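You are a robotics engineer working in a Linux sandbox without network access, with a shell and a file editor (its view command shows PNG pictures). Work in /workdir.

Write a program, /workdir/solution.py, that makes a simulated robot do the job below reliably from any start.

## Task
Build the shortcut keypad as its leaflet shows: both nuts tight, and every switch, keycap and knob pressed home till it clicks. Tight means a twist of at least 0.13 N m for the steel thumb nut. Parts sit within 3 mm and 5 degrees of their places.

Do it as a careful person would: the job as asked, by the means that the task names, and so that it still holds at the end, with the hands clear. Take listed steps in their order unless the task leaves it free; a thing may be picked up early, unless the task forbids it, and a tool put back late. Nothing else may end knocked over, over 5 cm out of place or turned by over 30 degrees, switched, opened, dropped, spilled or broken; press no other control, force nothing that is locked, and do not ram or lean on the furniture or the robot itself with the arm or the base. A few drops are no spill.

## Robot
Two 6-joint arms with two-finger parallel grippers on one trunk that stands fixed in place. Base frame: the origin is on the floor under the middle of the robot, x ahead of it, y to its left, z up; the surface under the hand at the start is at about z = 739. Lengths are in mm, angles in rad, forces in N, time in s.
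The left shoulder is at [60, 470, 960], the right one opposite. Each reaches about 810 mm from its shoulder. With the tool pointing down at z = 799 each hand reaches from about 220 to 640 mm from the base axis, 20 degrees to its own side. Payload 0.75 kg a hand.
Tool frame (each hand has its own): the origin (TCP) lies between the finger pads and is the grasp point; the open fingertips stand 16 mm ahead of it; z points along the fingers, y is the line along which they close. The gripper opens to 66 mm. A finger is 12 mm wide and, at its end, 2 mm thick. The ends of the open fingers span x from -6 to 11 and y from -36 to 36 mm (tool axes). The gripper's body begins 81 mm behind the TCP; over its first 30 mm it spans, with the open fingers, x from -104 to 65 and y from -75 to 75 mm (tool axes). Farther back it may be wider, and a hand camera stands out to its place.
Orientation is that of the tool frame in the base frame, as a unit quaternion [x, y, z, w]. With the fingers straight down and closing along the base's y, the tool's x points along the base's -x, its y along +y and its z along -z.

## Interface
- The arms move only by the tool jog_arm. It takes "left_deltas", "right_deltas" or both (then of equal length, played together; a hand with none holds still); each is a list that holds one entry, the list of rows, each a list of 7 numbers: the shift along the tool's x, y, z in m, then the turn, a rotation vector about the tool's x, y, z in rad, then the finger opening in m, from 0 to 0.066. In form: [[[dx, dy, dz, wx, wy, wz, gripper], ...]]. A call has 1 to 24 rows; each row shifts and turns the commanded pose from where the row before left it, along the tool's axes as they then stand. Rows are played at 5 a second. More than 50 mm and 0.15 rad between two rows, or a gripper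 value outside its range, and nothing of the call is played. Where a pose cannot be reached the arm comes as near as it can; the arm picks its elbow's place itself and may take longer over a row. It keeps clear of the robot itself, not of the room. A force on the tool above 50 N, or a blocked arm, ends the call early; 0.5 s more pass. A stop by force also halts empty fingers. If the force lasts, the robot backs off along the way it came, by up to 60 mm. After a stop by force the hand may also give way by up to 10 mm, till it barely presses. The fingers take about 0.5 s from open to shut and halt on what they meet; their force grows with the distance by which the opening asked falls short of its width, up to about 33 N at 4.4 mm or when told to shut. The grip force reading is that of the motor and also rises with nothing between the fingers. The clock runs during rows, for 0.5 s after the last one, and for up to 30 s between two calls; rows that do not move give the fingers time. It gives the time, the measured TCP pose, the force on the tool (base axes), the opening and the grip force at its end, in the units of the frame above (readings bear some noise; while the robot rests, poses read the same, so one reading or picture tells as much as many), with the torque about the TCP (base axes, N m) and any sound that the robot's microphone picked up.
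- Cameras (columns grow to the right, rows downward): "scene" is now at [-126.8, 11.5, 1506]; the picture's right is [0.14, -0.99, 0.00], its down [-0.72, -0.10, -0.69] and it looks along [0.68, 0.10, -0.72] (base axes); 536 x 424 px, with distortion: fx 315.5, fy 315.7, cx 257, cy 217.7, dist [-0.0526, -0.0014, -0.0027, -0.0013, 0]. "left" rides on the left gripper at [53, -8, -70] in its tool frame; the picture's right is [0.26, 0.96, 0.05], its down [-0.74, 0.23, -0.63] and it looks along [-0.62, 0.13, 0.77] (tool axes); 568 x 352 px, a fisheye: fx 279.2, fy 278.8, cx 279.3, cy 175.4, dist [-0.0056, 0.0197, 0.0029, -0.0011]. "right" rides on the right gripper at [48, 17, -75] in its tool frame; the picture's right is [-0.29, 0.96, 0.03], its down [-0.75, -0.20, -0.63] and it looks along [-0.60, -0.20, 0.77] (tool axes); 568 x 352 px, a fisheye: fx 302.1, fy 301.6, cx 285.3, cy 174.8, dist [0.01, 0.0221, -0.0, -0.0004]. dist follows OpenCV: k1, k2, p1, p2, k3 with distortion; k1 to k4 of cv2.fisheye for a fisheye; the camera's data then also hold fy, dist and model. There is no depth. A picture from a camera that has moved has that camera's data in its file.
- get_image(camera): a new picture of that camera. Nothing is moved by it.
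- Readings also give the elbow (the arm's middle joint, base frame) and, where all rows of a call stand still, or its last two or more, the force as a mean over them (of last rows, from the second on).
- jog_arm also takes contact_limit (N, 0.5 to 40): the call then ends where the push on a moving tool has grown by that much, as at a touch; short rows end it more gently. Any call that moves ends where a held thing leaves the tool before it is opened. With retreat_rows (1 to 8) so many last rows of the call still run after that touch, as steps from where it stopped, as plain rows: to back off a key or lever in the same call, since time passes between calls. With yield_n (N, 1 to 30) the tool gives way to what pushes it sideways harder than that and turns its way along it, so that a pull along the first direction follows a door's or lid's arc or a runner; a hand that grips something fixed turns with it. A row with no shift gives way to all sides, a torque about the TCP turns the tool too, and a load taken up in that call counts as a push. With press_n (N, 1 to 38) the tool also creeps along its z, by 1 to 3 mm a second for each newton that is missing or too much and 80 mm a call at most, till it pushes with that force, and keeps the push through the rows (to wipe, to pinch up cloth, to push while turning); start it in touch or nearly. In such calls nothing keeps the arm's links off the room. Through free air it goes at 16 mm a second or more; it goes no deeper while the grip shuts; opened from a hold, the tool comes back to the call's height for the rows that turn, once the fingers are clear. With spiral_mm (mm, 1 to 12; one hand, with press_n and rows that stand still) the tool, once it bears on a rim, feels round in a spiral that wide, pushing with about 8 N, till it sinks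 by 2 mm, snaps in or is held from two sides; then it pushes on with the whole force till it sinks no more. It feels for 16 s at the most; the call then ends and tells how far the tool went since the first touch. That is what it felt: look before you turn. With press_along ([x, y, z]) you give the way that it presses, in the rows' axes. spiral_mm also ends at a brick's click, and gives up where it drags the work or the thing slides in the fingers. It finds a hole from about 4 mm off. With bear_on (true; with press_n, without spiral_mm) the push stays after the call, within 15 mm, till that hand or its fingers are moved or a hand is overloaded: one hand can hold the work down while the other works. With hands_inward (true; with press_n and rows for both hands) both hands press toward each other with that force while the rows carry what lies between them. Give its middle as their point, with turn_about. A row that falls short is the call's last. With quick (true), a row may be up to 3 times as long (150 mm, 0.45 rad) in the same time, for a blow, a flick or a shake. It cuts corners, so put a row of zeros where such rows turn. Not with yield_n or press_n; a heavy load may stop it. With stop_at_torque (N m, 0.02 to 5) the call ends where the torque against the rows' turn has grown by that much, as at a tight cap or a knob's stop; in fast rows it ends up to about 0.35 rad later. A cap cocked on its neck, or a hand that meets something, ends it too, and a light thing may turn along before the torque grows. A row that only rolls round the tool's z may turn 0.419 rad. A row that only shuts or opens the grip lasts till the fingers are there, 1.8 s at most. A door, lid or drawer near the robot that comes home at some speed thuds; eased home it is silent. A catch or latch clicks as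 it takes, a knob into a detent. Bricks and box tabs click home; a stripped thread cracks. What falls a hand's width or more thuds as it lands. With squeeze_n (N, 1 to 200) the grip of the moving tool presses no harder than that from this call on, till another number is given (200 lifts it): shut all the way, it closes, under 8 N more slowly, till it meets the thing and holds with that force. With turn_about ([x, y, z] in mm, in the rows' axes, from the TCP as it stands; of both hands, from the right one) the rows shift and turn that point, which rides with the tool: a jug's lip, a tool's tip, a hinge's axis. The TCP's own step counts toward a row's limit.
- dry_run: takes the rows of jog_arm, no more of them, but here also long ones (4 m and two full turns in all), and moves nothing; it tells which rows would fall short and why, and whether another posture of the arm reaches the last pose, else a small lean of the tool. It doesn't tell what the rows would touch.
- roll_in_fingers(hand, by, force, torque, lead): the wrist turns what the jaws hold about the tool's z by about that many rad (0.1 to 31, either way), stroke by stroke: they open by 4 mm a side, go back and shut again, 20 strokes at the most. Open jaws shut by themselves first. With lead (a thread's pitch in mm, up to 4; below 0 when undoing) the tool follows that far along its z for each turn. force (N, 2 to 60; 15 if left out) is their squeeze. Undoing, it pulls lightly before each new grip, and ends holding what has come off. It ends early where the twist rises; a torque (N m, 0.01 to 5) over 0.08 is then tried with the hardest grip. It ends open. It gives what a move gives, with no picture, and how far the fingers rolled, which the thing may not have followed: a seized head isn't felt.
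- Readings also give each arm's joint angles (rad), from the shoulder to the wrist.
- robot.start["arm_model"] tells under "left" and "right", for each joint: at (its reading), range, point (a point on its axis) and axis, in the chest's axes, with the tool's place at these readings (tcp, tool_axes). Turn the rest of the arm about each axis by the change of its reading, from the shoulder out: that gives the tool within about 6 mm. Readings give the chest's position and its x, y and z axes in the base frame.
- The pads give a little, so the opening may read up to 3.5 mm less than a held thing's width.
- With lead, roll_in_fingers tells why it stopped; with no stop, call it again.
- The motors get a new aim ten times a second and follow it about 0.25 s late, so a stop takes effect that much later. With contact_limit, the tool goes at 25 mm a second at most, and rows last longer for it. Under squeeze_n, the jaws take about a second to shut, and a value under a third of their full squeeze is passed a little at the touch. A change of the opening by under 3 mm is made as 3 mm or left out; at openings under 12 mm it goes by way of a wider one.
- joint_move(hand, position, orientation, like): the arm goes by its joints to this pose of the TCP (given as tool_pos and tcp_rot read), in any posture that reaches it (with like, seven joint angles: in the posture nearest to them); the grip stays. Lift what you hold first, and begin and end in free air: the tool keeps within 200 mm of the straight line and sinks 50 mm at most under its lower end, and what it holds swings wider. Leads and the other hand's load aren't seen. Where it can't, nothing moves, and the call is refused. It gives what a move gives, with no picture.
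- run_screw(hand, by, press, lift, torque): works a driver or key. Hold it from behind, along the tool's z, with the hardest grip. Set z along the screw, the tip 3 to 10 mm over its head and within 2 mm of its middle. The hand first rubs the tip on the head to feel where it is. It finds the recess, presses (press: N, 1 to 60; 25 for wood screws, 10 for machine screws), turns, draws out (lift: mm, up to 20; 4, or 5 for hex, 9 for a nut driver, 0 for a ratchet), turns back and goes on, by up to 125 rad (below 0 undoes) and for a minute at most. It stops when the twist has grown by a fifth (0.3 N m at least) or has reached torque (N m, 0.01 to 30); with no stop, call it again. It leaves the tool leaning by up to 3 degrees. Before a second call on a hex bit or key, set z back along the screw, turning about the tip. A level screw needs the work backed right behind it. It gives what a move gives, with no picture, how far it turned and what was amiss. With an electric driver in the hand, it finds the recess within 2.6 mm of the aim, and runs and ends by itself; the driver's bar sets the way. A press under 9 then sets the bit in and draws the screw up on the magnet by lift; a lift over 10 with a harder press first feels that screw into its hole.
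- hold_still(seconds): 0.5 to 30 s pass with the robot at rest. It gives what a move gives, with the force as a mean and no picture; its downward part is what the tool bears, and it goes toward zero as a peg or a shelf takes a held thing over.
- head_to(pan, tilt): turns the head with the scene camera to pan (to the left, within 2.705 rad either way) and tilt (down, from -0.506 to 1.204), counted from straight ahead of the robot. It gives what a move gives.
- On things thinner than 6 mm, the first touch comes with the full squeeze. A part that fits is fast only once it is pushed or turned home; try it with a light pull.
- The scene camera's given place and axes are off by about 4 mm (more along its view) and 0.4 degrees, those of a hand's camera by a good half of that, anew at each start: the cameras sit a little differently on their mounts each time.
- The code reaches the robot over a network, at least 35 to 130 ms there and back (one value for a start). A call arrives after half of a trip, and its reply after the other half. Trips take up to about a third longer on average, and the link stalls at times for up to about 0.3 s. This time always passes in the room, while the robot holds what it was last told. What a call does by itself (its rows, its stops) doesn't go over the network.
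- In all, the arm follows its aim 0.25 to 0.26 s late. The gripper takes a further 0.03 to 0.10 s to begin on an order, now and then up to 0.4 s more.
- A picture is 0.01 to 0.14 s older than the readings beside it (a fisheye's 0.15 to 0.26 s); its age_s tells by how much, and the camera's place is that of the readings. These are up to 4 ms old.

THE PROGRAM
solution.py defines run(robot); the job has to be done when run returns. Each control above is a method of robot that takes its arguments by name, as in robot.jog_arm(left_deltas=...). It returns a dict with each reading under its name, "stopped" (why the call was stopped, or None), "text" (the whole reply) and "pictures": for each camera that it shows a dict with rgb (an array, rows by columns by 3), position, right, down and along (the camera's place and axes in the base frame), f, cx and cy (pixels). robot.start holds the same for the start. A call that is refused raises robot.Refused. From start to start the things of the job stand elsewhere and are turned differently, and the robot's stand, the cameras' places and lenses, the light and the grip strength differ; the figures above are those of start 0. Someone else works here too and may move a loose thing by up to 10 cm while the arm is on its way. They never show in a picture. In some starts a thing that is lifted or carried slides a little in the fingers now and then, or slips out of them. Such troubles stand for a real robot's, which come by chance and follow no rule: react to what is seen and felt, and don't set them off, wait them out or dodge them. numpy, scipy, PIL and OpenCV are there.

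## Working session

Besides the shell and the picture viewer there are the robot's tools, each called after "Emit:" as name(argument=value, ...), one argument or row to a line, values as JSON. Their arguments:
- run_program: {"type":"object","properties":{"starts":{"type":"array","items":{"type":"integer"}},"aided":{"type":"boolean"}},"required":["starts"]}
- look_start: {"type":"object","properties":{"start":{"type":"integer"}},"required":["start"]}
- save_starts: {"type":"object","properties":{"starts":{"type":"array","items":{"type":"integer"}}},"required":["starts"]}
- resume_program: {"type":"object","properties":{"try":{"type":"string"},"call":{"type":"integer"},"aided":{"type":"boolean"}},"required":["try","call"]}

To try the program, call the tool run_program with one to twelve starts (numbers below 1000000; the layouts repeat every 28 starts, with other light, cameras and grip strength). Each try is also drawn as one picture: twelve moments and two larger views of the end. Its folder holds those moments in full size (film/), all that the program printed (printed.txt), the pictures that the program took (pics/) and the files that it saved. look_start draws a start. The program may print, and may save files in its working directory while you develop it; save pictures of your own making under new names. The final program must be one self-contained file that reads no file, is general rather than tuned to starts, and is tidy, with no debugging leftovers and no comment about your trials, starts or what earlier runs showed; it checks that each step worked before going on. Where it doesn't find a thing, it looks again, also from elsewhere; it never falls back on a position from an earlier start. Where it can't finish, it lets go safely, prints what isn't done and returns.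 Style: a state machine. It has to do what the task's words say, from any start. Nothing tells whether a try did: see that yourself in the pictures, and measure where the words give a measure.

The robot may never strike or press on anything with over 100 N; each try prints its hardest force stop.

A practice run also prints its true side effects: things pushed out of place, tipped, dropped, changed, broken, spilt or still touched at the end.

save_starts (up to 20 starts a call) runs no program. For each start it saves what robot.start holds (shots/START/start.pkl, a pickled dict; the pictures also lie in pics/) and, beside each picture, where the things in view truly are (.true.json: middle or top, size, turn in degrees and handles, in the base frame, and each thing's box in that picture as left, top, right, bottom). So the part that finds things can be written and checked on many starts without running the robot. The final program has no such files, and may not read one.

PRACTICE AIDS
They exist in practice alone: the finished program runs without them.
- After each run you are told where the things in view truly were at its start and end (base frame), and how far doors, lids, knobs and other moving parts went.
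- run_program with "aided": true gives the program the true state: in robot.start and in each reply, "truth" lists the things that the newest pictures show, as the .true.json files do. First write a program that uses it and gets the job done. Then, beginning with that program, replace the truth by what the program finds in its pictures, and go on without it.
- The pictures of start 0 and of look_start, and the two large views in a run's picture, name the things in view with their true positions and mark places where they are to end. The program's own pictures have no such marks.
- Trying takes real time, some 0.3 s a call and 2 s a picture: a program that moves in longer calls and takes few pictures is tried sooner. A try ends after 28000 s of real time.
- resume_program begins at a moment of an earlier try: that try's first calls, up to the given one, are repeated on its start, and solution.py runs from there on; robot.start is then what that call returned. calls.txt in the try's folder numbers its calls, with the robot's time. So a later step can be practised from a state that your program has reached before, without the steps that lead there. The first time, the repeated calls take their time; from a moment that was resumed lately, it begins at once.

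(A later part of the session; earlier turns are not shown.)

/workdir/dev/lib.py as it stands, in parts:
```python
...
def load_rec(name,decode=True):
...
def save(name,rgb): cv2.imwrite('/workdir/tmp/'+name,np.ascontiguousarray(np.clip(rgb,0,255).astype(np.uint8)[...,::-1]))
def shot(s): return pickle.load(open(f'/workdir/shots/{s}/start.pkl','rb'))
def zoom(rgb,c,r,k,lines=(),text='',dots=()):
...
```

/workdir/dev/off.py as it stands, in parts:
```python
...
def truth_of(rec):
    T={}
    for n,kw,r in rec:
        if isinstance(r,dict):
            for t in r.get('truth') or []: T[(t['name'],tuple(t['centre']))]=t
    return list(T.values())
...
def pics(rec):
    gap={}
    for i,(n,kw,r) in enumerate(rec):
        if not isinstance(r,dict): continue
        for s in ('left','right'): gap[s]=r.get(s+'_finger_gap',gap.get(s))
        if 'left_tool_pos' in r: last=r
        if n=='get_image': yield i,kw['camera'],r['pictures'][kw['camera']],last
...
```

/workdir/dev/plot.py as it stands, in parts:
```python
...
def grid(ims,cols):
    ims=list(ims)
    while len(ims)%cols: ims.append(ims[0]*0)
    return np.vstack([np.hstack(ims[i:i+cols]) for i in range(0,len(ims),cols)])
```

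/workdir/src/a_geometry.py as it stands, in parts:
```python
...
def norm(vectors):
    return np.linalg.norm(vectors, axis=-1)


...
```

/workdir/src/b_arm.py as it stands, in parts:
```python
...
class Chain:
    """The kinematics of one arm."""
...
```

```bash
cd /workdir && cat dev/exlib.py dev/ex10.py dev/ex11.py dev/harness.py dev/rec.py dev/mk.sh dev/show.py dev/off.py dev/util.py
```

```text
def setup(robot):
    c=Cell(robot); T={t['name']:t for t in robot.truth}; c.T0=list(robot.truth)
    def mk(n,sh,tl):
        t=Thing(sh,true_pose(T[n]),c.estimate,[5,5,5,tl,tl,0.03]); t.name=n.split()[-1]; return t
    c.keypad=mk('keypad base',base_shape(),1e-4); c.circuit_board=mk('keypad circuit board',circuit_board_shape(),0.04); c.plate=mk('switch plate',plate_shape(),0.04)
    big=[c.keypad,c.circuit_board,c.plate]
    for a in c.arms[::-1]:
        b=min(big[1:],key=lambda t:norm(t.pose[:3,3]-a.chain.shoulder))
        for k,(t,roll,out_,side) in enumerate([(b,0,0,0),(b,0.9,0,0.4),(b,2.2,0.3,0),(b,1.2,-0.3,0),(b,-1.2,0,-0.4),(b,-2.3,0.1,0.3),(c.keypad,-0.7,0.2,0),(c.keypad,0.7,0.3,0)]):
            p=t.pose[:3,3]; be=heading(p-a.chain.shoulder)
            P=a.chain.pulled_in(placed(rot_z(be)@rot([side,-out_,0])@hand(roll),[-30,0,120],p))
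            if not a.chain.reaches(P,600): log('skip',a.chain.unfold(P),norm(a.chain.to_wrist(P)),a.chain.solve(P,a.joints)); continue
            c.travel(a,P,step=35); log('view',k,a.miss(P,PINCH))
            v=c.look(a,k<2)
            for t in sorted(big,key=lambda t:norm(t.in_camera(v)[:3,3])):
                if norm(t.in_camera(v)[:3,3])<380: t.track(v,0.45,0.25)
    log('scale',c.estimate.scale)
    for t,n in zip(big,('base','board','plate')): log(n,pose_vector(inverse(true_pose([x for x in c.T0 if n in x['name']][0]))@t.pose)*DEG)
    return c
def resume(robot,run,call):
    robot=begin(robot); c=load_state(run,call)
    for a in c.arms: a.note(robot.start)
    return robot,c
def fine(a,P,pt=None,aside=0.7,height=1.0,step=8):
    a.move(P,step=step); m=a.miss(P,PINCH if pt is None else pt); n=ROBOT.n; ok=a.settle(P,pt,aside,height); log('  fine',m,'->',a.miss(P,PINCH if pt is None else pt),ROBOT.n-n,ok)
def take(a,t,d=[1.5,1.5,1,0.03,0.03,0.03]):
    t.relocate(inverse(a.tool)@t.pose,d,a)
def seek(a,P,pt,over,amp,span,roll=0,n=2,N=11,**o):
    # P: tool pose with pt on the rim
    M=a.trim(pt); q=a.joints+M@a.miss(P,pt); c=q-a.droop(q); c[1]+=a.SLACK[1]-M[1,2]*over; c[2]+=0.001*over
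    aims=[c,c]
    for i in range(N):
        d=np.zeros(6); d[4]=amp*(-1)**i; d[3]=span*(2*i/(N-1)-1); d[5]=roll*(2*i/(N-1)-1)
        aims+=[c+d]*n
    a.play(aims[:23]+[c],**o)
def put_board(c,a,b,z,name,near):
    k=c.keypad; sg=np.sign(STUDS[near][0])
    S=lambda h:k.at(*STUDS[near],h)@pose(rot([0,0.025*sg,0]))@pose(position=-np.r_[STUDS[near],0]*k.scale)@inverse(b.frame)
    pt=lambda:apply(b.frame,np.r_[STUDS[near],0]*k.scale)
    def see():
        v=c.look(a); b.loosen([.5,.5,.5,.015,.015,.01]); b.track(v,0.4,0.15); v.cover(apply(b.in_camera(v),b.shape.points)); k.track(v,0.4,0.08)
    def holes(): return np.array([apply(inverse(k.pose),b.at(*s)[:3,3])-np.r_[s,29.7]*k.scale for s in STUDS[[near,1-near]]]).ravel()
    c.travel(a,shifted(S(50),k.pose[:3,:3]@[0,-35,0])); see()
    a.move(S(44),step=15); see()
    fine(a,S(34),pt()); see(); log(holes()); save_state(c,name+' over')
    for i in range(6):
        if holes()[2]<-1.8: break
        seek(a,S(29.7),pt(),3+0.5*i,0.014,0.012*(-1)**i)
        k.loosen([.3,.3,0,0,0,.003]); see(); log('r',i,holes(),brief(tru(name)),brief(tru('base')))
    for i in range(5):
        if holes()[5]<-2.5: break
        seek(a,S(29.7+holes()[2]),pt(),3,0.008,0,0.03*(-1)**i)
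        k.loosen([.3,.3,0,0,0,.003]); see(); log('s',i,holes(),brief(tru(name)),brief(tru('base')))
    a.move(k.at(0,0,z)@inverse(b.frame),step=2,free=False); log(holes(),a.force)
    a.grip(a.gap+12); b.relocate(k.at(0,0,z),[1,1,1,.02,.02,.01]); a.move(raised(a.tool,60),step=10); v=c.look(a); b.track(v); log(brief(tru(name)),brief(tru('base')))
    save_state(c,name+' on')
def plan(c,t,at,yaws,targets,leans=(0,.12,.24,.36,.48,.6,-.12,-.24,-.36,-.46),arms=None):
    best=[]
    for a in arms or c.arms:
        for yaw in yaws:
            for lean in leans:
                g=placed(hand(yaw,lean),PINCH,np.array(at)*t.scale)
                if not a.chain.reaches(t.pose@g): continue
                for i,T in enumerate(targets):
                    if a.chain.reaches(T@g):
                        best.append((abs(lean)+max(0,norm(a.chain.to_wrist(T@g))-560)/200+0.02*abs(a.chain.unfold(T@g)[2]),a.side,yaw,lean,i,a,g))
    best.sort(key=lambda b:b[0]); log('plan',[b[:5] for b in best[:2]])
    return best[0][5],best[0][6],best[0][4]
def part(c,name,shape,x,y,yaw):
    t=Thing(shape,level([x,y,c.bench],np.radians(yaw)),c.estimate,[4,4,1,1e-3,1e-3,0.06]); t.name=name; return t
def pick(c,a,b,g,opening=34):
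    G=lambda:b.pose@g
    c.travel(a,raised(G(),50),opening=opening); b.track(c.look(a))
    a.move(raised(G(),18),step=12); b.track(c.look(a))
    fine(a,G(),None,1.0,1.0); b.track(c.look(a)); log('miss',a.miss(G(),PINCH))
    a.grip(0); log('gap',a.gap); take(a,b)
    a.move(raised(a.tool,40),step=10); b.track(c.look(a)); log(brief(tru(b.name,b.pose[:3,3])),pose_vector(inverse(b.frame)@inverse(g))*DEG)
def offset(b,T): return pose_vector(inverse(T)@b.pose)*DEG
def see(c,a,b):
    v=c.look(a); b.loosen([.3,.3,.3,.02,.02,.02]); b.track(v,0.4,0.15); v.cover(apply(b.in_camera(v),b.shape.points)); c.keypad.loosen([.5,.5,0,0,0,.005]); c.keypad.track(v,0.4,0.05)
def twist(a): return -a.read_pose[:3,2]@a.reply[a.side+'_torque']
def run(robot):
    robot,c=resume(robot,'028_start23',203)
    k=c.keypad; a,o=c.arms
    def rep(*s): log(*s,'twist %.2f lag %.1f q %.3f'%(twist(a),1e3*(a.aim[5]-a.joints[5]),a.joints[5]),a.gap,brief(tru('nut',a.tool[:3,3]))[:3],brief(tru('base'))[:3])
    p=k.at(75,8,PLATE_TOP)[:3,3]; P=placed(hand(heading(p-o.chain.shoulder),0.4),PINCH,p)
    o.move(c.cruising(o,P),raised(P,6),opening=0); o.settle(raised(P,4),aside=1.5,height=2)
    for f in (3,6,12):
        o.play([o.bearing_down(P,PINCH,f)]*2); log(f,o.miss(P,PINCH),o.force)
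    save_state(c,'held')
    a.send(a.roll_rows(0.6,0)); c.look(a); rep()
    for i in range(14):
        a.send(a.roll_rows(0.15,0,0.1)+a.roll_rows(0,0)*2); c.look(a); rep()
def peck(a,S,pt,rim,rep,n=3):
    bias=np.zeros(3)
    for j in range(n):
        up=shifted(S(rim+3),bias); q=a.joints+a.trim(pt)@a.miss(up,pt)
        lift=q-a.droop(q)+np.clip((q-a.joints)/0.002,-1,1)*a.SLACK
        a.play([lift,lift]*(j>0)+[a.bearing_down(shifted(S(rim+h),bias),pt,f) for h,f in ((2,.5),(1,.5),(0,.5),(-1,.5),(-2,1),(-3,1),(-3,1))])
        m=a.miss(S(rim),pt); log('  peck',j,m,bias,a.force); bias[:2]+=0.6*m[:2]
    rep('pecked')
def fit_in(c,b,gz,xy,over,rim,leans,n=3,yaws=4):
    k=c.keypad
    a,g,i=plan(c,b,(0,0,gz),np.arange(4)*np.pi/2,[k.at(*xy,over)@pose(rot_z(j*np.pi/2)) for j in range(4)],leans,c.arms)
    pick(c,a,b,g); save_state(c,b.name+' held')
    T=lambda h:k.at(*xy,h)@pose(rot_z(i*np.pi/2))
    S=lambda h:T(h)@inverse(b.frame)
    def rep(*s): see(c,a,b); log(*s,offset(b,T(0)),brief(tru(b.name,T(0)[:3,3])),brief(tru('base'))[:2],a.force,a.gap)
    c.travel(a,S(over+12)); rep()
    a.move(S(over),step=8); rep(); save_state(c,'over')
    peck(a,S,b.frame[:3,3],rim,rep)
    for f in (5,10,15,20,25,30):
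        a.play([a.bearing_down(a.tool,b.frame[:3,3],f)]*2); h='heard' in a.reply['text']; log('press',f,a.miss(S(rim),b.frame[:3,3]))
        if h: break
    a.play([a.bearing_down(a.tool,b.frame[:3,3],0)]*2)
    a.grip(a.gap+5); a.move(raised(a.tool,40),step=10); k.loosen([2,2,0,0,0,.02]); k.track(c.look(a)); log(brief(tru(b.name,T(0)[:3,3]))); save_state(c,'done')

def dry(a,P):
    st=pose_vector(inverse(a.command)@P); r=ROBOT.r.dry_run(**{a.side+'_deltas':[[[*(st[:3]/1000).tolist(),*st[3:].tolist(),0.03]]]}); ROBOT.n+=1; return r

def run(robot):
    robot,c=resume(robot,'032_start23',470)
    k=c.keypad; a,o=c.arms
    fit_in(c,part(c,'green keycap',keycap_shape(),552,-283,-28),3,KEYS[3],39,34.4,(0.24,))
    fit_in(c,part(c,'pink key switch',switch_shape(),520,59,24),10,KEYS[2],25,21.5,(0.24,))
# ---- dev harness (after rec.py)
OUT=None; ROBOT=None; NPIC=[0]
def log(*a):
    print(ROBOT.n,'t%.0f'%ROBOT.t,*a,file=OUT,flush=True)
class _P(pickle.Pickler):
    def persistent_id(s,o):
        if o is ROBOT: return ('robot',)
        if isinstance(o,type) and globals().get(o.__name__) is o and o.__module__==Rec.__module__: return ('g',o.__name__)
        return None
class _U(pickle.Unpickler):
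    def persistent_load(s,p): return ROBOT if p[0]=='robot' else globals()[p[1]]
def save_state(obj,tag=''):
    with open('state_%d.pkl'%ROBOT.n,'wb') as f: _P(f).dump(obj)
    log('STATE',tag)
def load_state(run,call):
    ROBOT.n=call
    obj=_U(open(f'/workdir/runs/{run}/state_{call}.pkl','rb')).load()
    return obj
def begin(robot):
    global OUT,ROBOT
    OUT=open('out.txt','w'); ROBOT=Rec(robot); os.makedirs('dbg',exist_ok=True); return ROBOT
DEG=np.array([1,1,1,57.3,57.3,57.3])
def tru(name,near=None):
    c=[t for t in ROBOT.truth if name in t['name']]
    if near is not None: c.sort(key=lambda t:norm(np.array(t['centre'])-near))
    return c[0] if c else None
def true_pose(t): return level([*t['centre'][:2],t['foot_top_z'][0]],np.radians(t['yaw']))
def brief(t): return t and (t['centre'],t['yaw'],t['tilt'],t['foot_top_z'])
_fit=Thing.fit
def _logged_fit(self,view,*a,**k):
    f=_fit(self,view,*a,**k)
    if f.support>0:
        log('   fit',getattr(self,'name','?'),'s%.2f v%.2f m%.1f'%(f.support,f.in_view,f.surprise),f.change*DEG)
        ROBOT.put('fit',{'n':ROBOT.n,'name':getattr(self,'name','?'),'s':f.support},(view.pixels(apply(f.pose,f.points)).astype(np.float32),f.hits.astype(np.float32)))
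    return f
Thing.fit=_logged_fit
# ---- dev recorder
import pickle, os, time, sys
np.set_printoptions(precision=2,suppress=True,linewidth=220)
class Rec:
    def __init__(s,robot):
        s.r=robot; s.start=robot.start; s.Refused=robot.Refused; s.n=0; s.f=open('rec.pkl','wb'); s.put('start',{},robot.start); s.truth=robot.start.get('truth'); s.t=0
    def put(s,name,kw,r):
        if isinstance(r,dict):
            r=dict(r); r['n']=s.n; r['pictures']={k:{**{a:b for a,b in c.items() if a!='rgb'},'png':cv2.imencode('.png',c['rgb'],[cv2.IMWRITE_PNG_COMPRESSION,1])[1]} for k,c in r.get('pictures',{}).items()}
        pickle.dump((name,kw,r),s.f); s.f.flush()
    def __getattr__(s,name):
        if name.startswith('__'): raise AttributeError(name)
        def f(**kw):
            s.n+=1
            try: r=getattr(s.r,name)(**kw)
            except s.Refused as e:
                s.put(name,kw,'refused: %s'%e); raise
            s.put(name,kw,r); s.t=r.get('t',s.t)
            if r.get('truth'): s.truth=r['truth']
            if name!='get_image' and extra(r) and globals().get('OUT'): log('   >>',extra(r))
            return r
        return f
def extra(r):
    keep=[l for l in r['text'].split('\n') if not l.startswith(('t:','left_','right_','chest','head pan','left joints','right joints','stops so far'))]
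    return ' | '.join(keep)
#!/bin/bash
cd /workdir; cat src/*.py dev/rec.py dev/harness.py "$@" > solution.py; python3 -m py_compile solution.py
# usage: show.py run cols scale [crop x,y,r] n1 n2 ... | a-b  : pictures by call number with fits drawn
import sys; sys.path.insert(0,'/workdir/dev')
from lib import *
run,cols,k=sys.argv[1],int(sys.argv[2]),float(sys.argv[3]); args=sys.argv[4:]; crop=None; plain='plain' in args; args=[a for a in args if a!='plain']
if ',' in args[0]: crop=list(map(float,args.pop(0).split(',')))
want=set()
for a in args: want|=set(range(int(a.split('-')[0]),int(a.split('-')[-1])+1))
P={};F={}
for name,kw,r in load_rec(run,False):
    if name=='get_image' and r['n'] in want: P[r['n']]=(kw['camera'],cv2.imdecode(r['pictures'][kw['camera']]['png'],1))
    if name=='fit' and kw['n'] in want and not plain: F.setdefault(kw['n'],[]).append((kw,r))
ims=[]
for n,(cam,rgb) in sorted(P.items()):
    dots=[]
    for kw,(u,h) in F.get(n,[]): dots+=[(u[h>0.4],(0,255,0)),(u[h<=0.4],(255,0,0))]
    if cam=='scene': rgb=cv2.resize(rgb,(568,449))[50:402][::-1,::-1]; dots=[]
    c,r=((284,176),(284,176)) if crop is None else ((568-crop[0],352-crop[1]),(crop[2],crop[-1]))
    ims.append(zoom(rgb,c,r,k,text=f'{n} {cam} '+' '.join('%s %.2f'%(kw['name'],kw['s']) for kw,_ in F.get(n,[])),dots=dots))
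save('m.png',grid(ims,cols)); print(sorted(P))
# offline helpers: load src, replay a recording
import sys; sys.path.insert(0,'/workdir/dev')
from lib import *
import time
for _f in sorted(glob.glob('/workdir/src/*.py')): exec(compile(open(_f).read(),_f,'exec'))
np.set_printoptions(precision=2,suppress=True,linewidth=220)
class Fake:
    def __init__(s,start): s.start=start
def truth_of(rec):
    T={}
    for n,kw,r in rec:
        if isinstance(r,dict):
            for t in r.get('truth') or []: T[(t['name'],tuple(t['centre']))]=t
    return list(T.values())
def true_pose(t): return level([*t['centre'][:2],t['foot_top_z'][0]],np.radians(t['yaw']))
def pics(rec):
    gap={}
    for i,(n,kw,r) in enumerate(rec):
        if not isinstance(r,dict): continue
        for s in ('left','right'): gap[s]=r.get(s+'_finger_gap',gap.get(s))
        if 'left_tool_pos' in r: last=r
        if n=='get_image': yield i,kw['camera'],r['pictures'][kw['camera']],last
def overlay(view,shape,rel,k=1.5,box=None,text='',fit=None,size=None):
    P,t=shape.seen_from(inverse(rel)[:3,3]); uv=view.pixels(apply(rel,P))
    if box is None: c,r=(284,176),(284,176)
    else:
        c=(uv.min(0)+uv.max(0))/2; r=(uv.max(0)-uv.min(0)).max()/2*box; k=size/2/r+1e-9
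    dots=[(uv,(0,255,255))]
    if fit is not None and fit.support>0:
        u=view.pixels(apply(rel,fit.points)); dots=[(u[fit.hits>0.4],(0,255,0)),(u[fit.hits<=0.4],(255,0,0))]
    return zoom(view.lens['rgb'],c,r,k,text=text,dots=dots)
import cv2, numpy as np, pickle, json
def proj(cam, P):
    P=np.asarray(P,float); d=P-np.asarray(cam['position'])
    x=d@np.asarray(cam['right']); y=d@np.asarray(cam['down']); z=d@np.asarray(cam['along'])
    k=cam['dist']
    if cam['model']=='fisheye':
        r=np.hypot(x,y)+1e-12; th=np.arctan2(r,z); t2=th*th
        td=th*(1+t2*(k[0]+t2*(k[1]+t2*(k[2]+t2*k[3]))))
        a=x/r*td; b=y/r*td
    else:
        x=x/z;y=y/z;r2=x*x+y*y
        s=1+r2*(k[0]+r2*(k[1]+r2*k[4]))
        a=x*s+2*k[2]*x*y+k[3]*(r2+2*x*x); b=y*s+k[2]*(r2+2*y*y)+2*k[3]*x*y
    return np.stack([cam['f']*a+cam['cx'],cam['fy']*b+cam['cy']],-1)
def ortho(cam,z,x0,x1,y0,y1,res):
    xs=np.arange(x1,x0,-res); ys=np.arange(y1,y0,-res)
    X,Y=np.meshgrid(xs,ys,indexing='ij')
    uv=proj(cam,np.stack([X,Y,np.full_like(X,z,dtype=float)],-1)).astype(np.float32)
    return cv2.remap(cam['rgb'],uv[...,0],uv[...,1],cv2.INTER_CUBIC)
def start(s): return pickle.load(open(f'/workdir/shots/{s}/start.pkl','rb'))
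def truth(s):
    names={}
    for c in ['scene','left','right']:
        d=json.load(open(f'/workdir/shots/{s}/pics/000_{c}.true.json'))
        for x in d['things']: names[(x['name'],tuple(x['centre']))]=x
    return list(names.values())
```

View /workdir/start0/pics/000_scene.png

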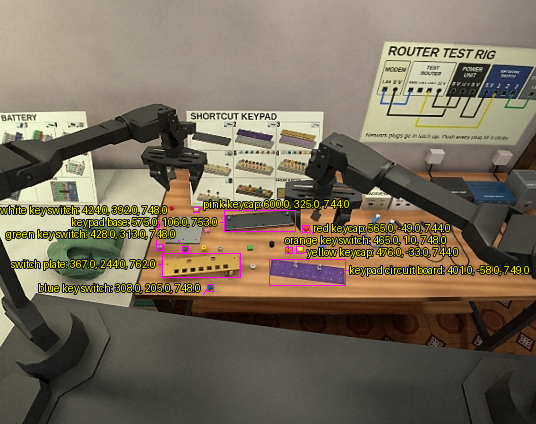

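```bash
cd /workdir && cat dev/lib.py dev/t_head.py dev/plot.py; ls runs; du -sh runs; df -h /workdir | tail -1; free -m
```

```text
import pickle,glob,sys,os,json
sys.path.insert(0,'/workdir/dev')
from plot import plot,grid
import numpy as np, cv2
np.set_printoptions(precision=2,suppress=True,linewidth=220)
def rundir(name):
    return sorted(glob.glob(f'/workdir/runs/{name}'))[-1]
def load_rec(name,decode=True):
    out=[]
    with open(rundir(name)+'/rec.pkl','rb') as f:
        while True:
            try: e=pickle.load(f)
            except EOFError: break
            if decode and isinstance(e[2],dict):
                for c in e[2].get('pictures',{}).values(): c['rgb']=cv2.imdecode(c.pop('png'),1)
            out.append(e)
    return out
def save(name,rgb): cv2.imwrite('/workdir/tmp/'+name,np.ascontiguousarray(np.clip(rgb,0,255).astype(np.uint8)[...,::-1]))
def shot(s): return pickle.load(open(f'/workdir/shots/{s}/start.pkl','rb'))
def zoom(rgb,c,r,k,lines=(),text='',dots=()):
    rx,ry=(r,r) if np.isscalar(r) else r
    M=np.array([[k,0,k*(rx-c[0])],[0,k,k*(ry-c[1])]],float)
    im=cv2.warpAffine(np.clip(rgb,0,255).astype(np.uint8),M,(int(2*rx*k),int(2*ry*k)),flags=cv2.INTER_CUBIC)
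    for pts,col in lines:
        cv2.polylines(im,[((np.asarray(pts)*k+M[:,2])*16).astype(np.int32)],False,col,1,cv2.LINE_AA,4)
    for pts,col in dots:
        for p in np.asarray(pts).reshape(-1,2)*k+M[:,2]:
            if abs(p).max()<1e4: cv2.circle(im,(int(p[0]*16),int(p[1]*16)),14,col,-1,cv2.LINE_AA,4)
    im=im[::-1,::-1].copy()
    for i,t in enumerate(text.split('\n')):
        cv2.putText(im,t,(2,12+13*i),0,0.4,(0,0,0),3); cv2.putText(im,t,(2,12+13*i),0,0.4,(255,255,0),1)
    return im
exec(open('dev/off.py').read())
import util
def test(s,p):
    T={t['name']:t for t in util.truth(s)}; t0=time.time()
    out=[]
    for (sc,P),n in zip(find_boards(p,735),('keypad circuit board','keypad base','switch plate')):
        d=P[:2,3]-T[n]['centre'][:2]; a=np.degrees(wrap(yaw_of(P)-np.radians(T[n]['yaw']),np.pi*(1+('plate' in n))))
        out.append('%.2f %4.0f %4.0f %3.0f%s'%(sc,*d,a,' BAD' if norm(d)>28 or abs(a)>6 else '    '))
    sc,F,w=find_leaflet(p,T['keypad base']['foot_top_z'][0])
    print(s,' | '.join(out),'leaf %.2f'%sc,F[:2,3].round(),'%.0f %.0f %.2f'%(w,np.degrees(yaw_of(F)),tilt_of(F)),'%.1fs'%(time.time()-t0))
for s in (0,3,5,12,20,24):
    test(s,[p for i,cam,p,l in pics(load_rec(f'013_start{s}')) if cam=='scene'][1])
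for s in range(28): test(s,shot(s)['pictures']['scene'])
import cv2,numpy as np
COL=[(200,0,0),(0,0,220),(0,150,0),(0,140,230),(160,0,160),(130,130,0),(0,0,0)]
def plot(series,w=500,h=260,title='',dots=False):
    im=np.full((h,w,3),255,np.uint8)
    S=[(np.arange(len(s)),np.asarray(s)) if not isinstance(s,tuple) else (np.asarray(s[0]),np.asarray(s[1])) for s in series]
    X=np.concatenate([s[0] for s in S]);Y=np.concatenate([s[1] for s in S])
    x0,x1,y0,y1=X.min(),X.max()+1e-9,Y.min(),Y.max()+1e-9
    f=lambda x,y:np.stack([45+(x-x0)/(x1-x0)*(w-55),h-20-(y-y0)/(y1-y0)*(h-40)],-1).astype(np.int32)
    for v in np.linspace(y0,y1,5):
        p=f(np.array([x0,x1]),np.array([v,v])); cv2.line(im,tuple(map(int,p[0])),tuple(map(int,p[1])),(220,220,220)); cv2.putText(im,'%.3g'%v,(0,int(p[0,1])+4),0,0.38,(0,0,0))
    for v in np.linspace(x0,x1,5):
        p=f(np.array([v]),np.array([y0])); cv2.putText(im,'%.4g'%v,(int(p[0,0])-20,h-4),0,0.38,(0,0,0))
    for i,(x,y) in enumerate(S):
        p=f(x,y)
        if not dots: cv2.polylines(im,[p],False,COL[i%7],1,cv2.LINE_AA)
        for q in p: cv2.circle(im,tuple(map(int,q)),2 if dots else 1,COL[i%7],-1)
    cv2.putText(im,title,(50,13),0,0.45,(0,0,0))
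    return im
def grid(ims,cols):
    ims=list(ims)
    while len(ims)%cols: ims.append(ims[0]*0)
    return np.vstack([np.hstack(ims[i:i+cols]) for i in range(0,len(ims),cols)])
002_start0
004_start0
005_start0
005_start1
005_start2
005_start3
006_start0
007_start0
007_start1
007_start5
008_start0
009_start0
010_start0
011_start0
012_start0
013_start0
013_start12
013_start20
013_start24
013_start3
013_start5
014_start23
015_start23
016_start23
017_start23
018_start23
019_start23
020_start23
021_start23
022_start23
023_start23
024_start23
025_start23
026_start23
027_start23
028_start23
029_start23
030_start23
031_start23
032_start23
033_start23
034_start23
838M	runs
/dev/vda        252G  2.4G   79G   3% /
               total        used        free      shared  buff/cache   available
Mem:            3984         328        3567          13         309        3655
Swap:              0           0           0
```

```bash
cd /workdir && cat dev/ex2.py; python3 - <<'E'
exec(open('dev/off.py').read())
rec=load_rec('013_start12')
for i,cam,p,l in pics(rec): print(i,cam,np.round(p['position']),np.round(p['along'],2))
E
```

```text
def run(robot):
    L=Arm(robot,'left'); R=Arm(robot,'right')
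    K=Kin(robot.start['arm_model']['left'],np.array([0,0,960.]))
    LOG.append(('start',robot.start))
    R.go([300,-400,1000])
    L.go([350,100,880],DOWN)
    q0=K.ik(L.cp,L.cR,jq(L.last,'left'))
    seq=list(np.arange(0,0.04,0.002))+list(np.arange(0.04,-0.02,-0.002))+list(np.arange(-0.02,0.02,0.002))
    for d in seq:
        p,Rr=K.fk(q0+d*np.array([1,-1,1,1,1,1])); L.go(p,Rr,tag='ramp')
    rng=np.random.default_rng(0)
    for i in range(30):
        p,Rr=K.fk(q0+rng.uniform(-0.06,0.06,6)); L.go(p,Rr,tag='rand',n=[1,2,4][i%3]); L.go(tag='rest',n=2)
    dump()
3 scene [-132.   -7. 1498.] [ 0.61 -0.06 -0.79]
5 scene [-131.   -0. 1499.] [ 0.62 -0.   -0.78]
7 left [256. 223. 927.] [ 0.48 -0.32 -0.82]
9 left [202. 123. 894.] [ 0.77  0.35 -0.54]
11 left [279. 170. 943.] [ 0.17  0.38 -0.91]
13 left [306. 103. 916.] [ 0.23  0.6  -0.77]
15 left [269. 303. 902.] [ 0.39 -0.73 -0.57]
17 left [371. 297. 895.] [-0.35 -0.75 -0.57]
19 left [314. 184. 942.] [-0.3  -0.02 -0.95]
21 left [306. 182. 940.] [ 0.04 -0.25 -0.97]
23 left [197. 341. 962.] [ 0.58  0.12 -0.81]
25 left [196.  92. 951.] [ 0.57  0.15 -0.81]
27 left [312.  92. 949.] [ 0.64  0.14 -0.75]
29 left [314. 340. 955.] [ 0.65  0.12 -0.75]
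31 left [376. 360. 917.] [ 0.81  0.13 -0.58]
33 left [357. 123. 921.] [ 0.82  0.14 -0.56]
35 left [328. 114. 901.] [ 0.81 -0.39 -0.44]
38 right [ 279. -158.  921.] [ 0.46  0.44 -0.77]
40 right [ 203. -155.  891.] [ 0.8   0.4  -0.44]
42 right [219. -54. 887.] [ 0.78 -0.42 -0.46]
44 right [ 359. -114.  934.] [-0.12 -0.42 -0.9 ]
46 right [334. -91. 931.] [ 0.35 -0.11 -0.93]
48 right [ 202. -347.  963.] [ 0.65 -0.09 -0.75]
50 right [200. -99. 954.] [ 0.64 -0.11 -0.76]
52 right [320. -99. 953.] [ 0.71 -0.1  -0.7 ]
54 right [ 319. -346.  956.] [ 0.72 -0.08 -0.69]
56 right [ 380. -367.  922.] [ 0.86 -0.1  -0.5 ]
58 right [ 360. -127.  926.] [ 0.87 -0.1  -0.49]
60 right [332. -44. 903.] [ 0.82  0.43 -0.37]
```

```bash
cd /workdir && python3 dev/show.py '013_start12' 3 1 5 23 25 27 33 35 50 52 60 plain
```

```text
Traceback (most recent call last):
  File "/workdir/dev/show.py", line 10, in <module>
    if name=='get_image' and r['n'] in want: P[r['n']]=(kw['camera'],cv2.imdecode(r['pictures'][kw['camera']]['png'],1))
                             ~^^^^^
KeyError: 'n'
```

View /workdir/tmp/m.png

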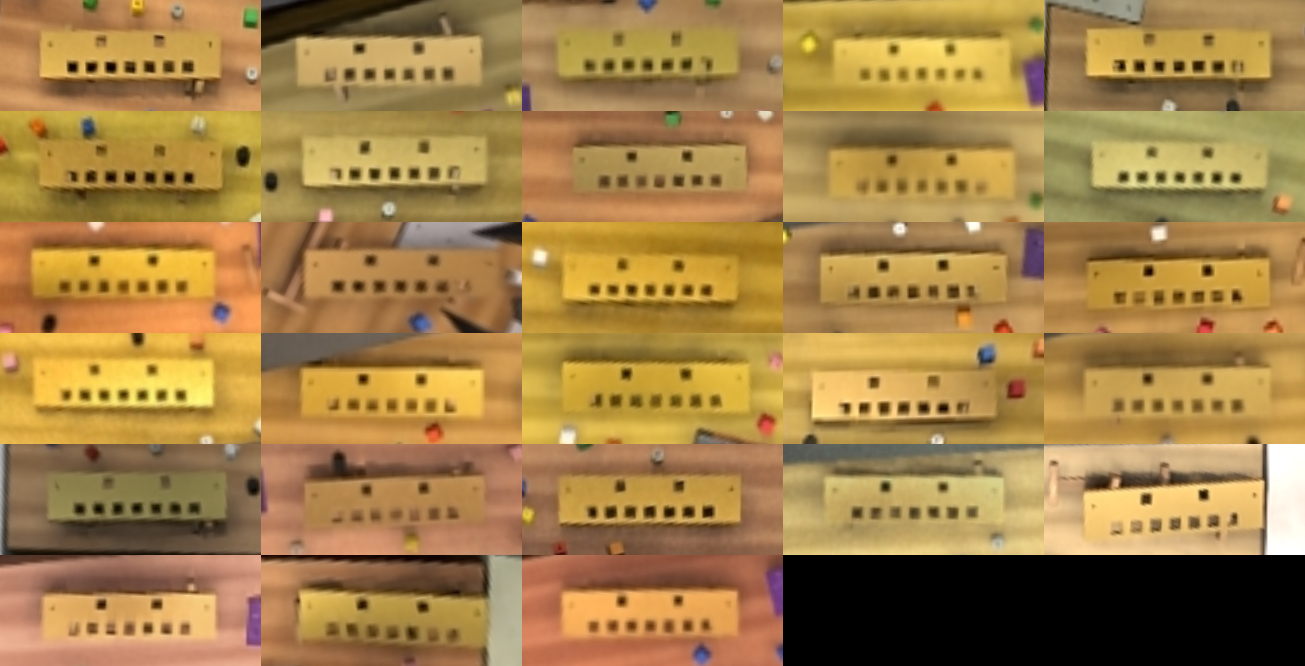

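```bash
cd /workdir && python3 - <<'E'
exec(open('dev/off.py').read())
rec=load_rec('013_start12')
ims=[zoom(p['rgb'],(284,176),(284,176),1,text=str(i)) for i,cam,p,l in pics(rec) if i in (23,25,27,33,35,50,52,56,60)]
save('m.png',grid(ims,3))
E
```

```text
(no output)
```

View /workdir/tmp/m.png

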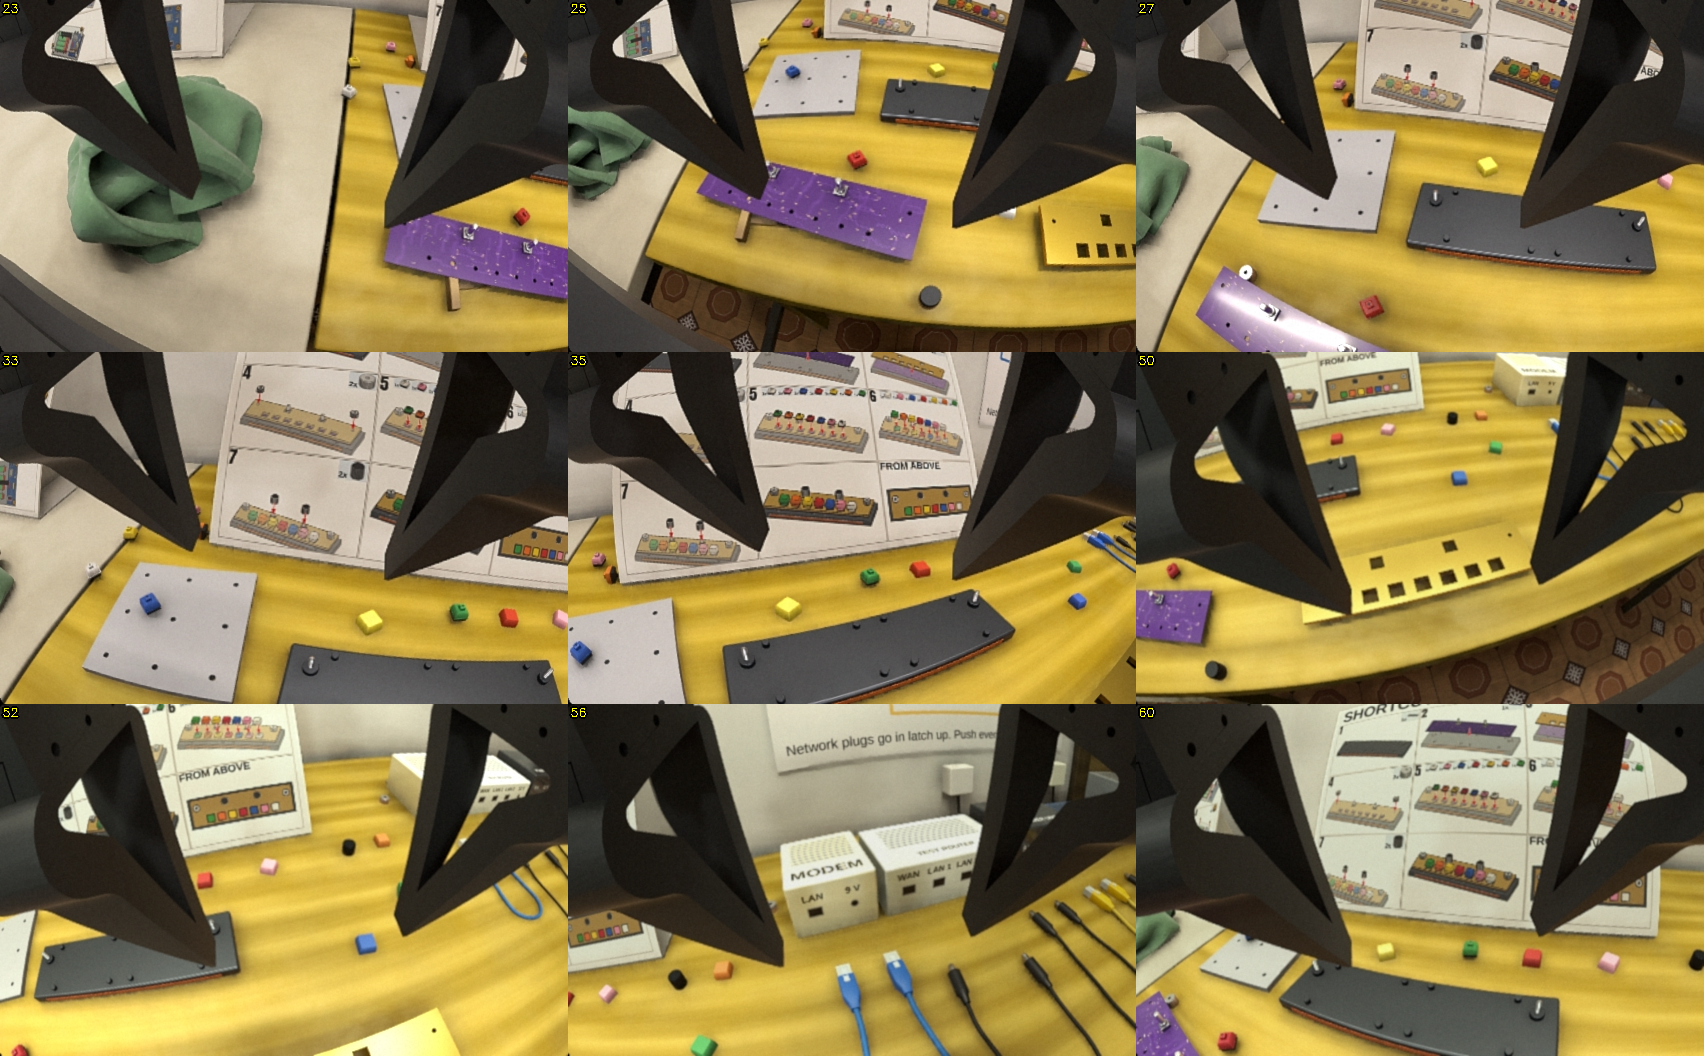

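```bash
cd /workdir && python3 - <<'E'
exec(open('dev/off.py').read())
import util
s=shot(0); ch=Chain(s['arm_model']['left'],np.array([0,0,960.]))
print(ch.limits.T, ch.points, norm(ch.points[2]-ch.points[1]), norm(ch.points[4]-ch.points[2]))
from collections import defaultdict
D=defaultdict(list)
for k in (0,3,5,12,20,24):
    for t in truth_of(load_rec(f'013_start{k}',False)):
        n=t['name']
        if not any(w in n for w in ('key switch','keycap','knob','nut','lead','keypad base','circuit','switch plate')): D[n].append((k,t['centre'],t.get('size'),t['yaw'],t['foot_top_z']))
for n,v in D.items(): print(n,v[:3])
print(t)
E
```

```text
[[-3.05 -1.82  0.03 -3.05 -1.83 -3.05]
 [ 3.05  1.22  3.11  3.05  2.2   3.05]] [[  60.   470.   911.9]
 [  60.   470.   960. ]
 [ 183.6  413.4 1234. ]
 [ 362.4  331.5 1197.7]
 [ 451.8  290.6 1179.5]
 [ 450.5  291.3 1074.8]] 305.870103148379 299.96888171942106
{'name': 'white keycap', 'centre': [205.0, -220.0, 734.0], 'size': [18.0, 18.0, 10.0], 'yaw': 61.0, 'tilt': 0, 'foot_top_z': [730.0, 739.0]}
```

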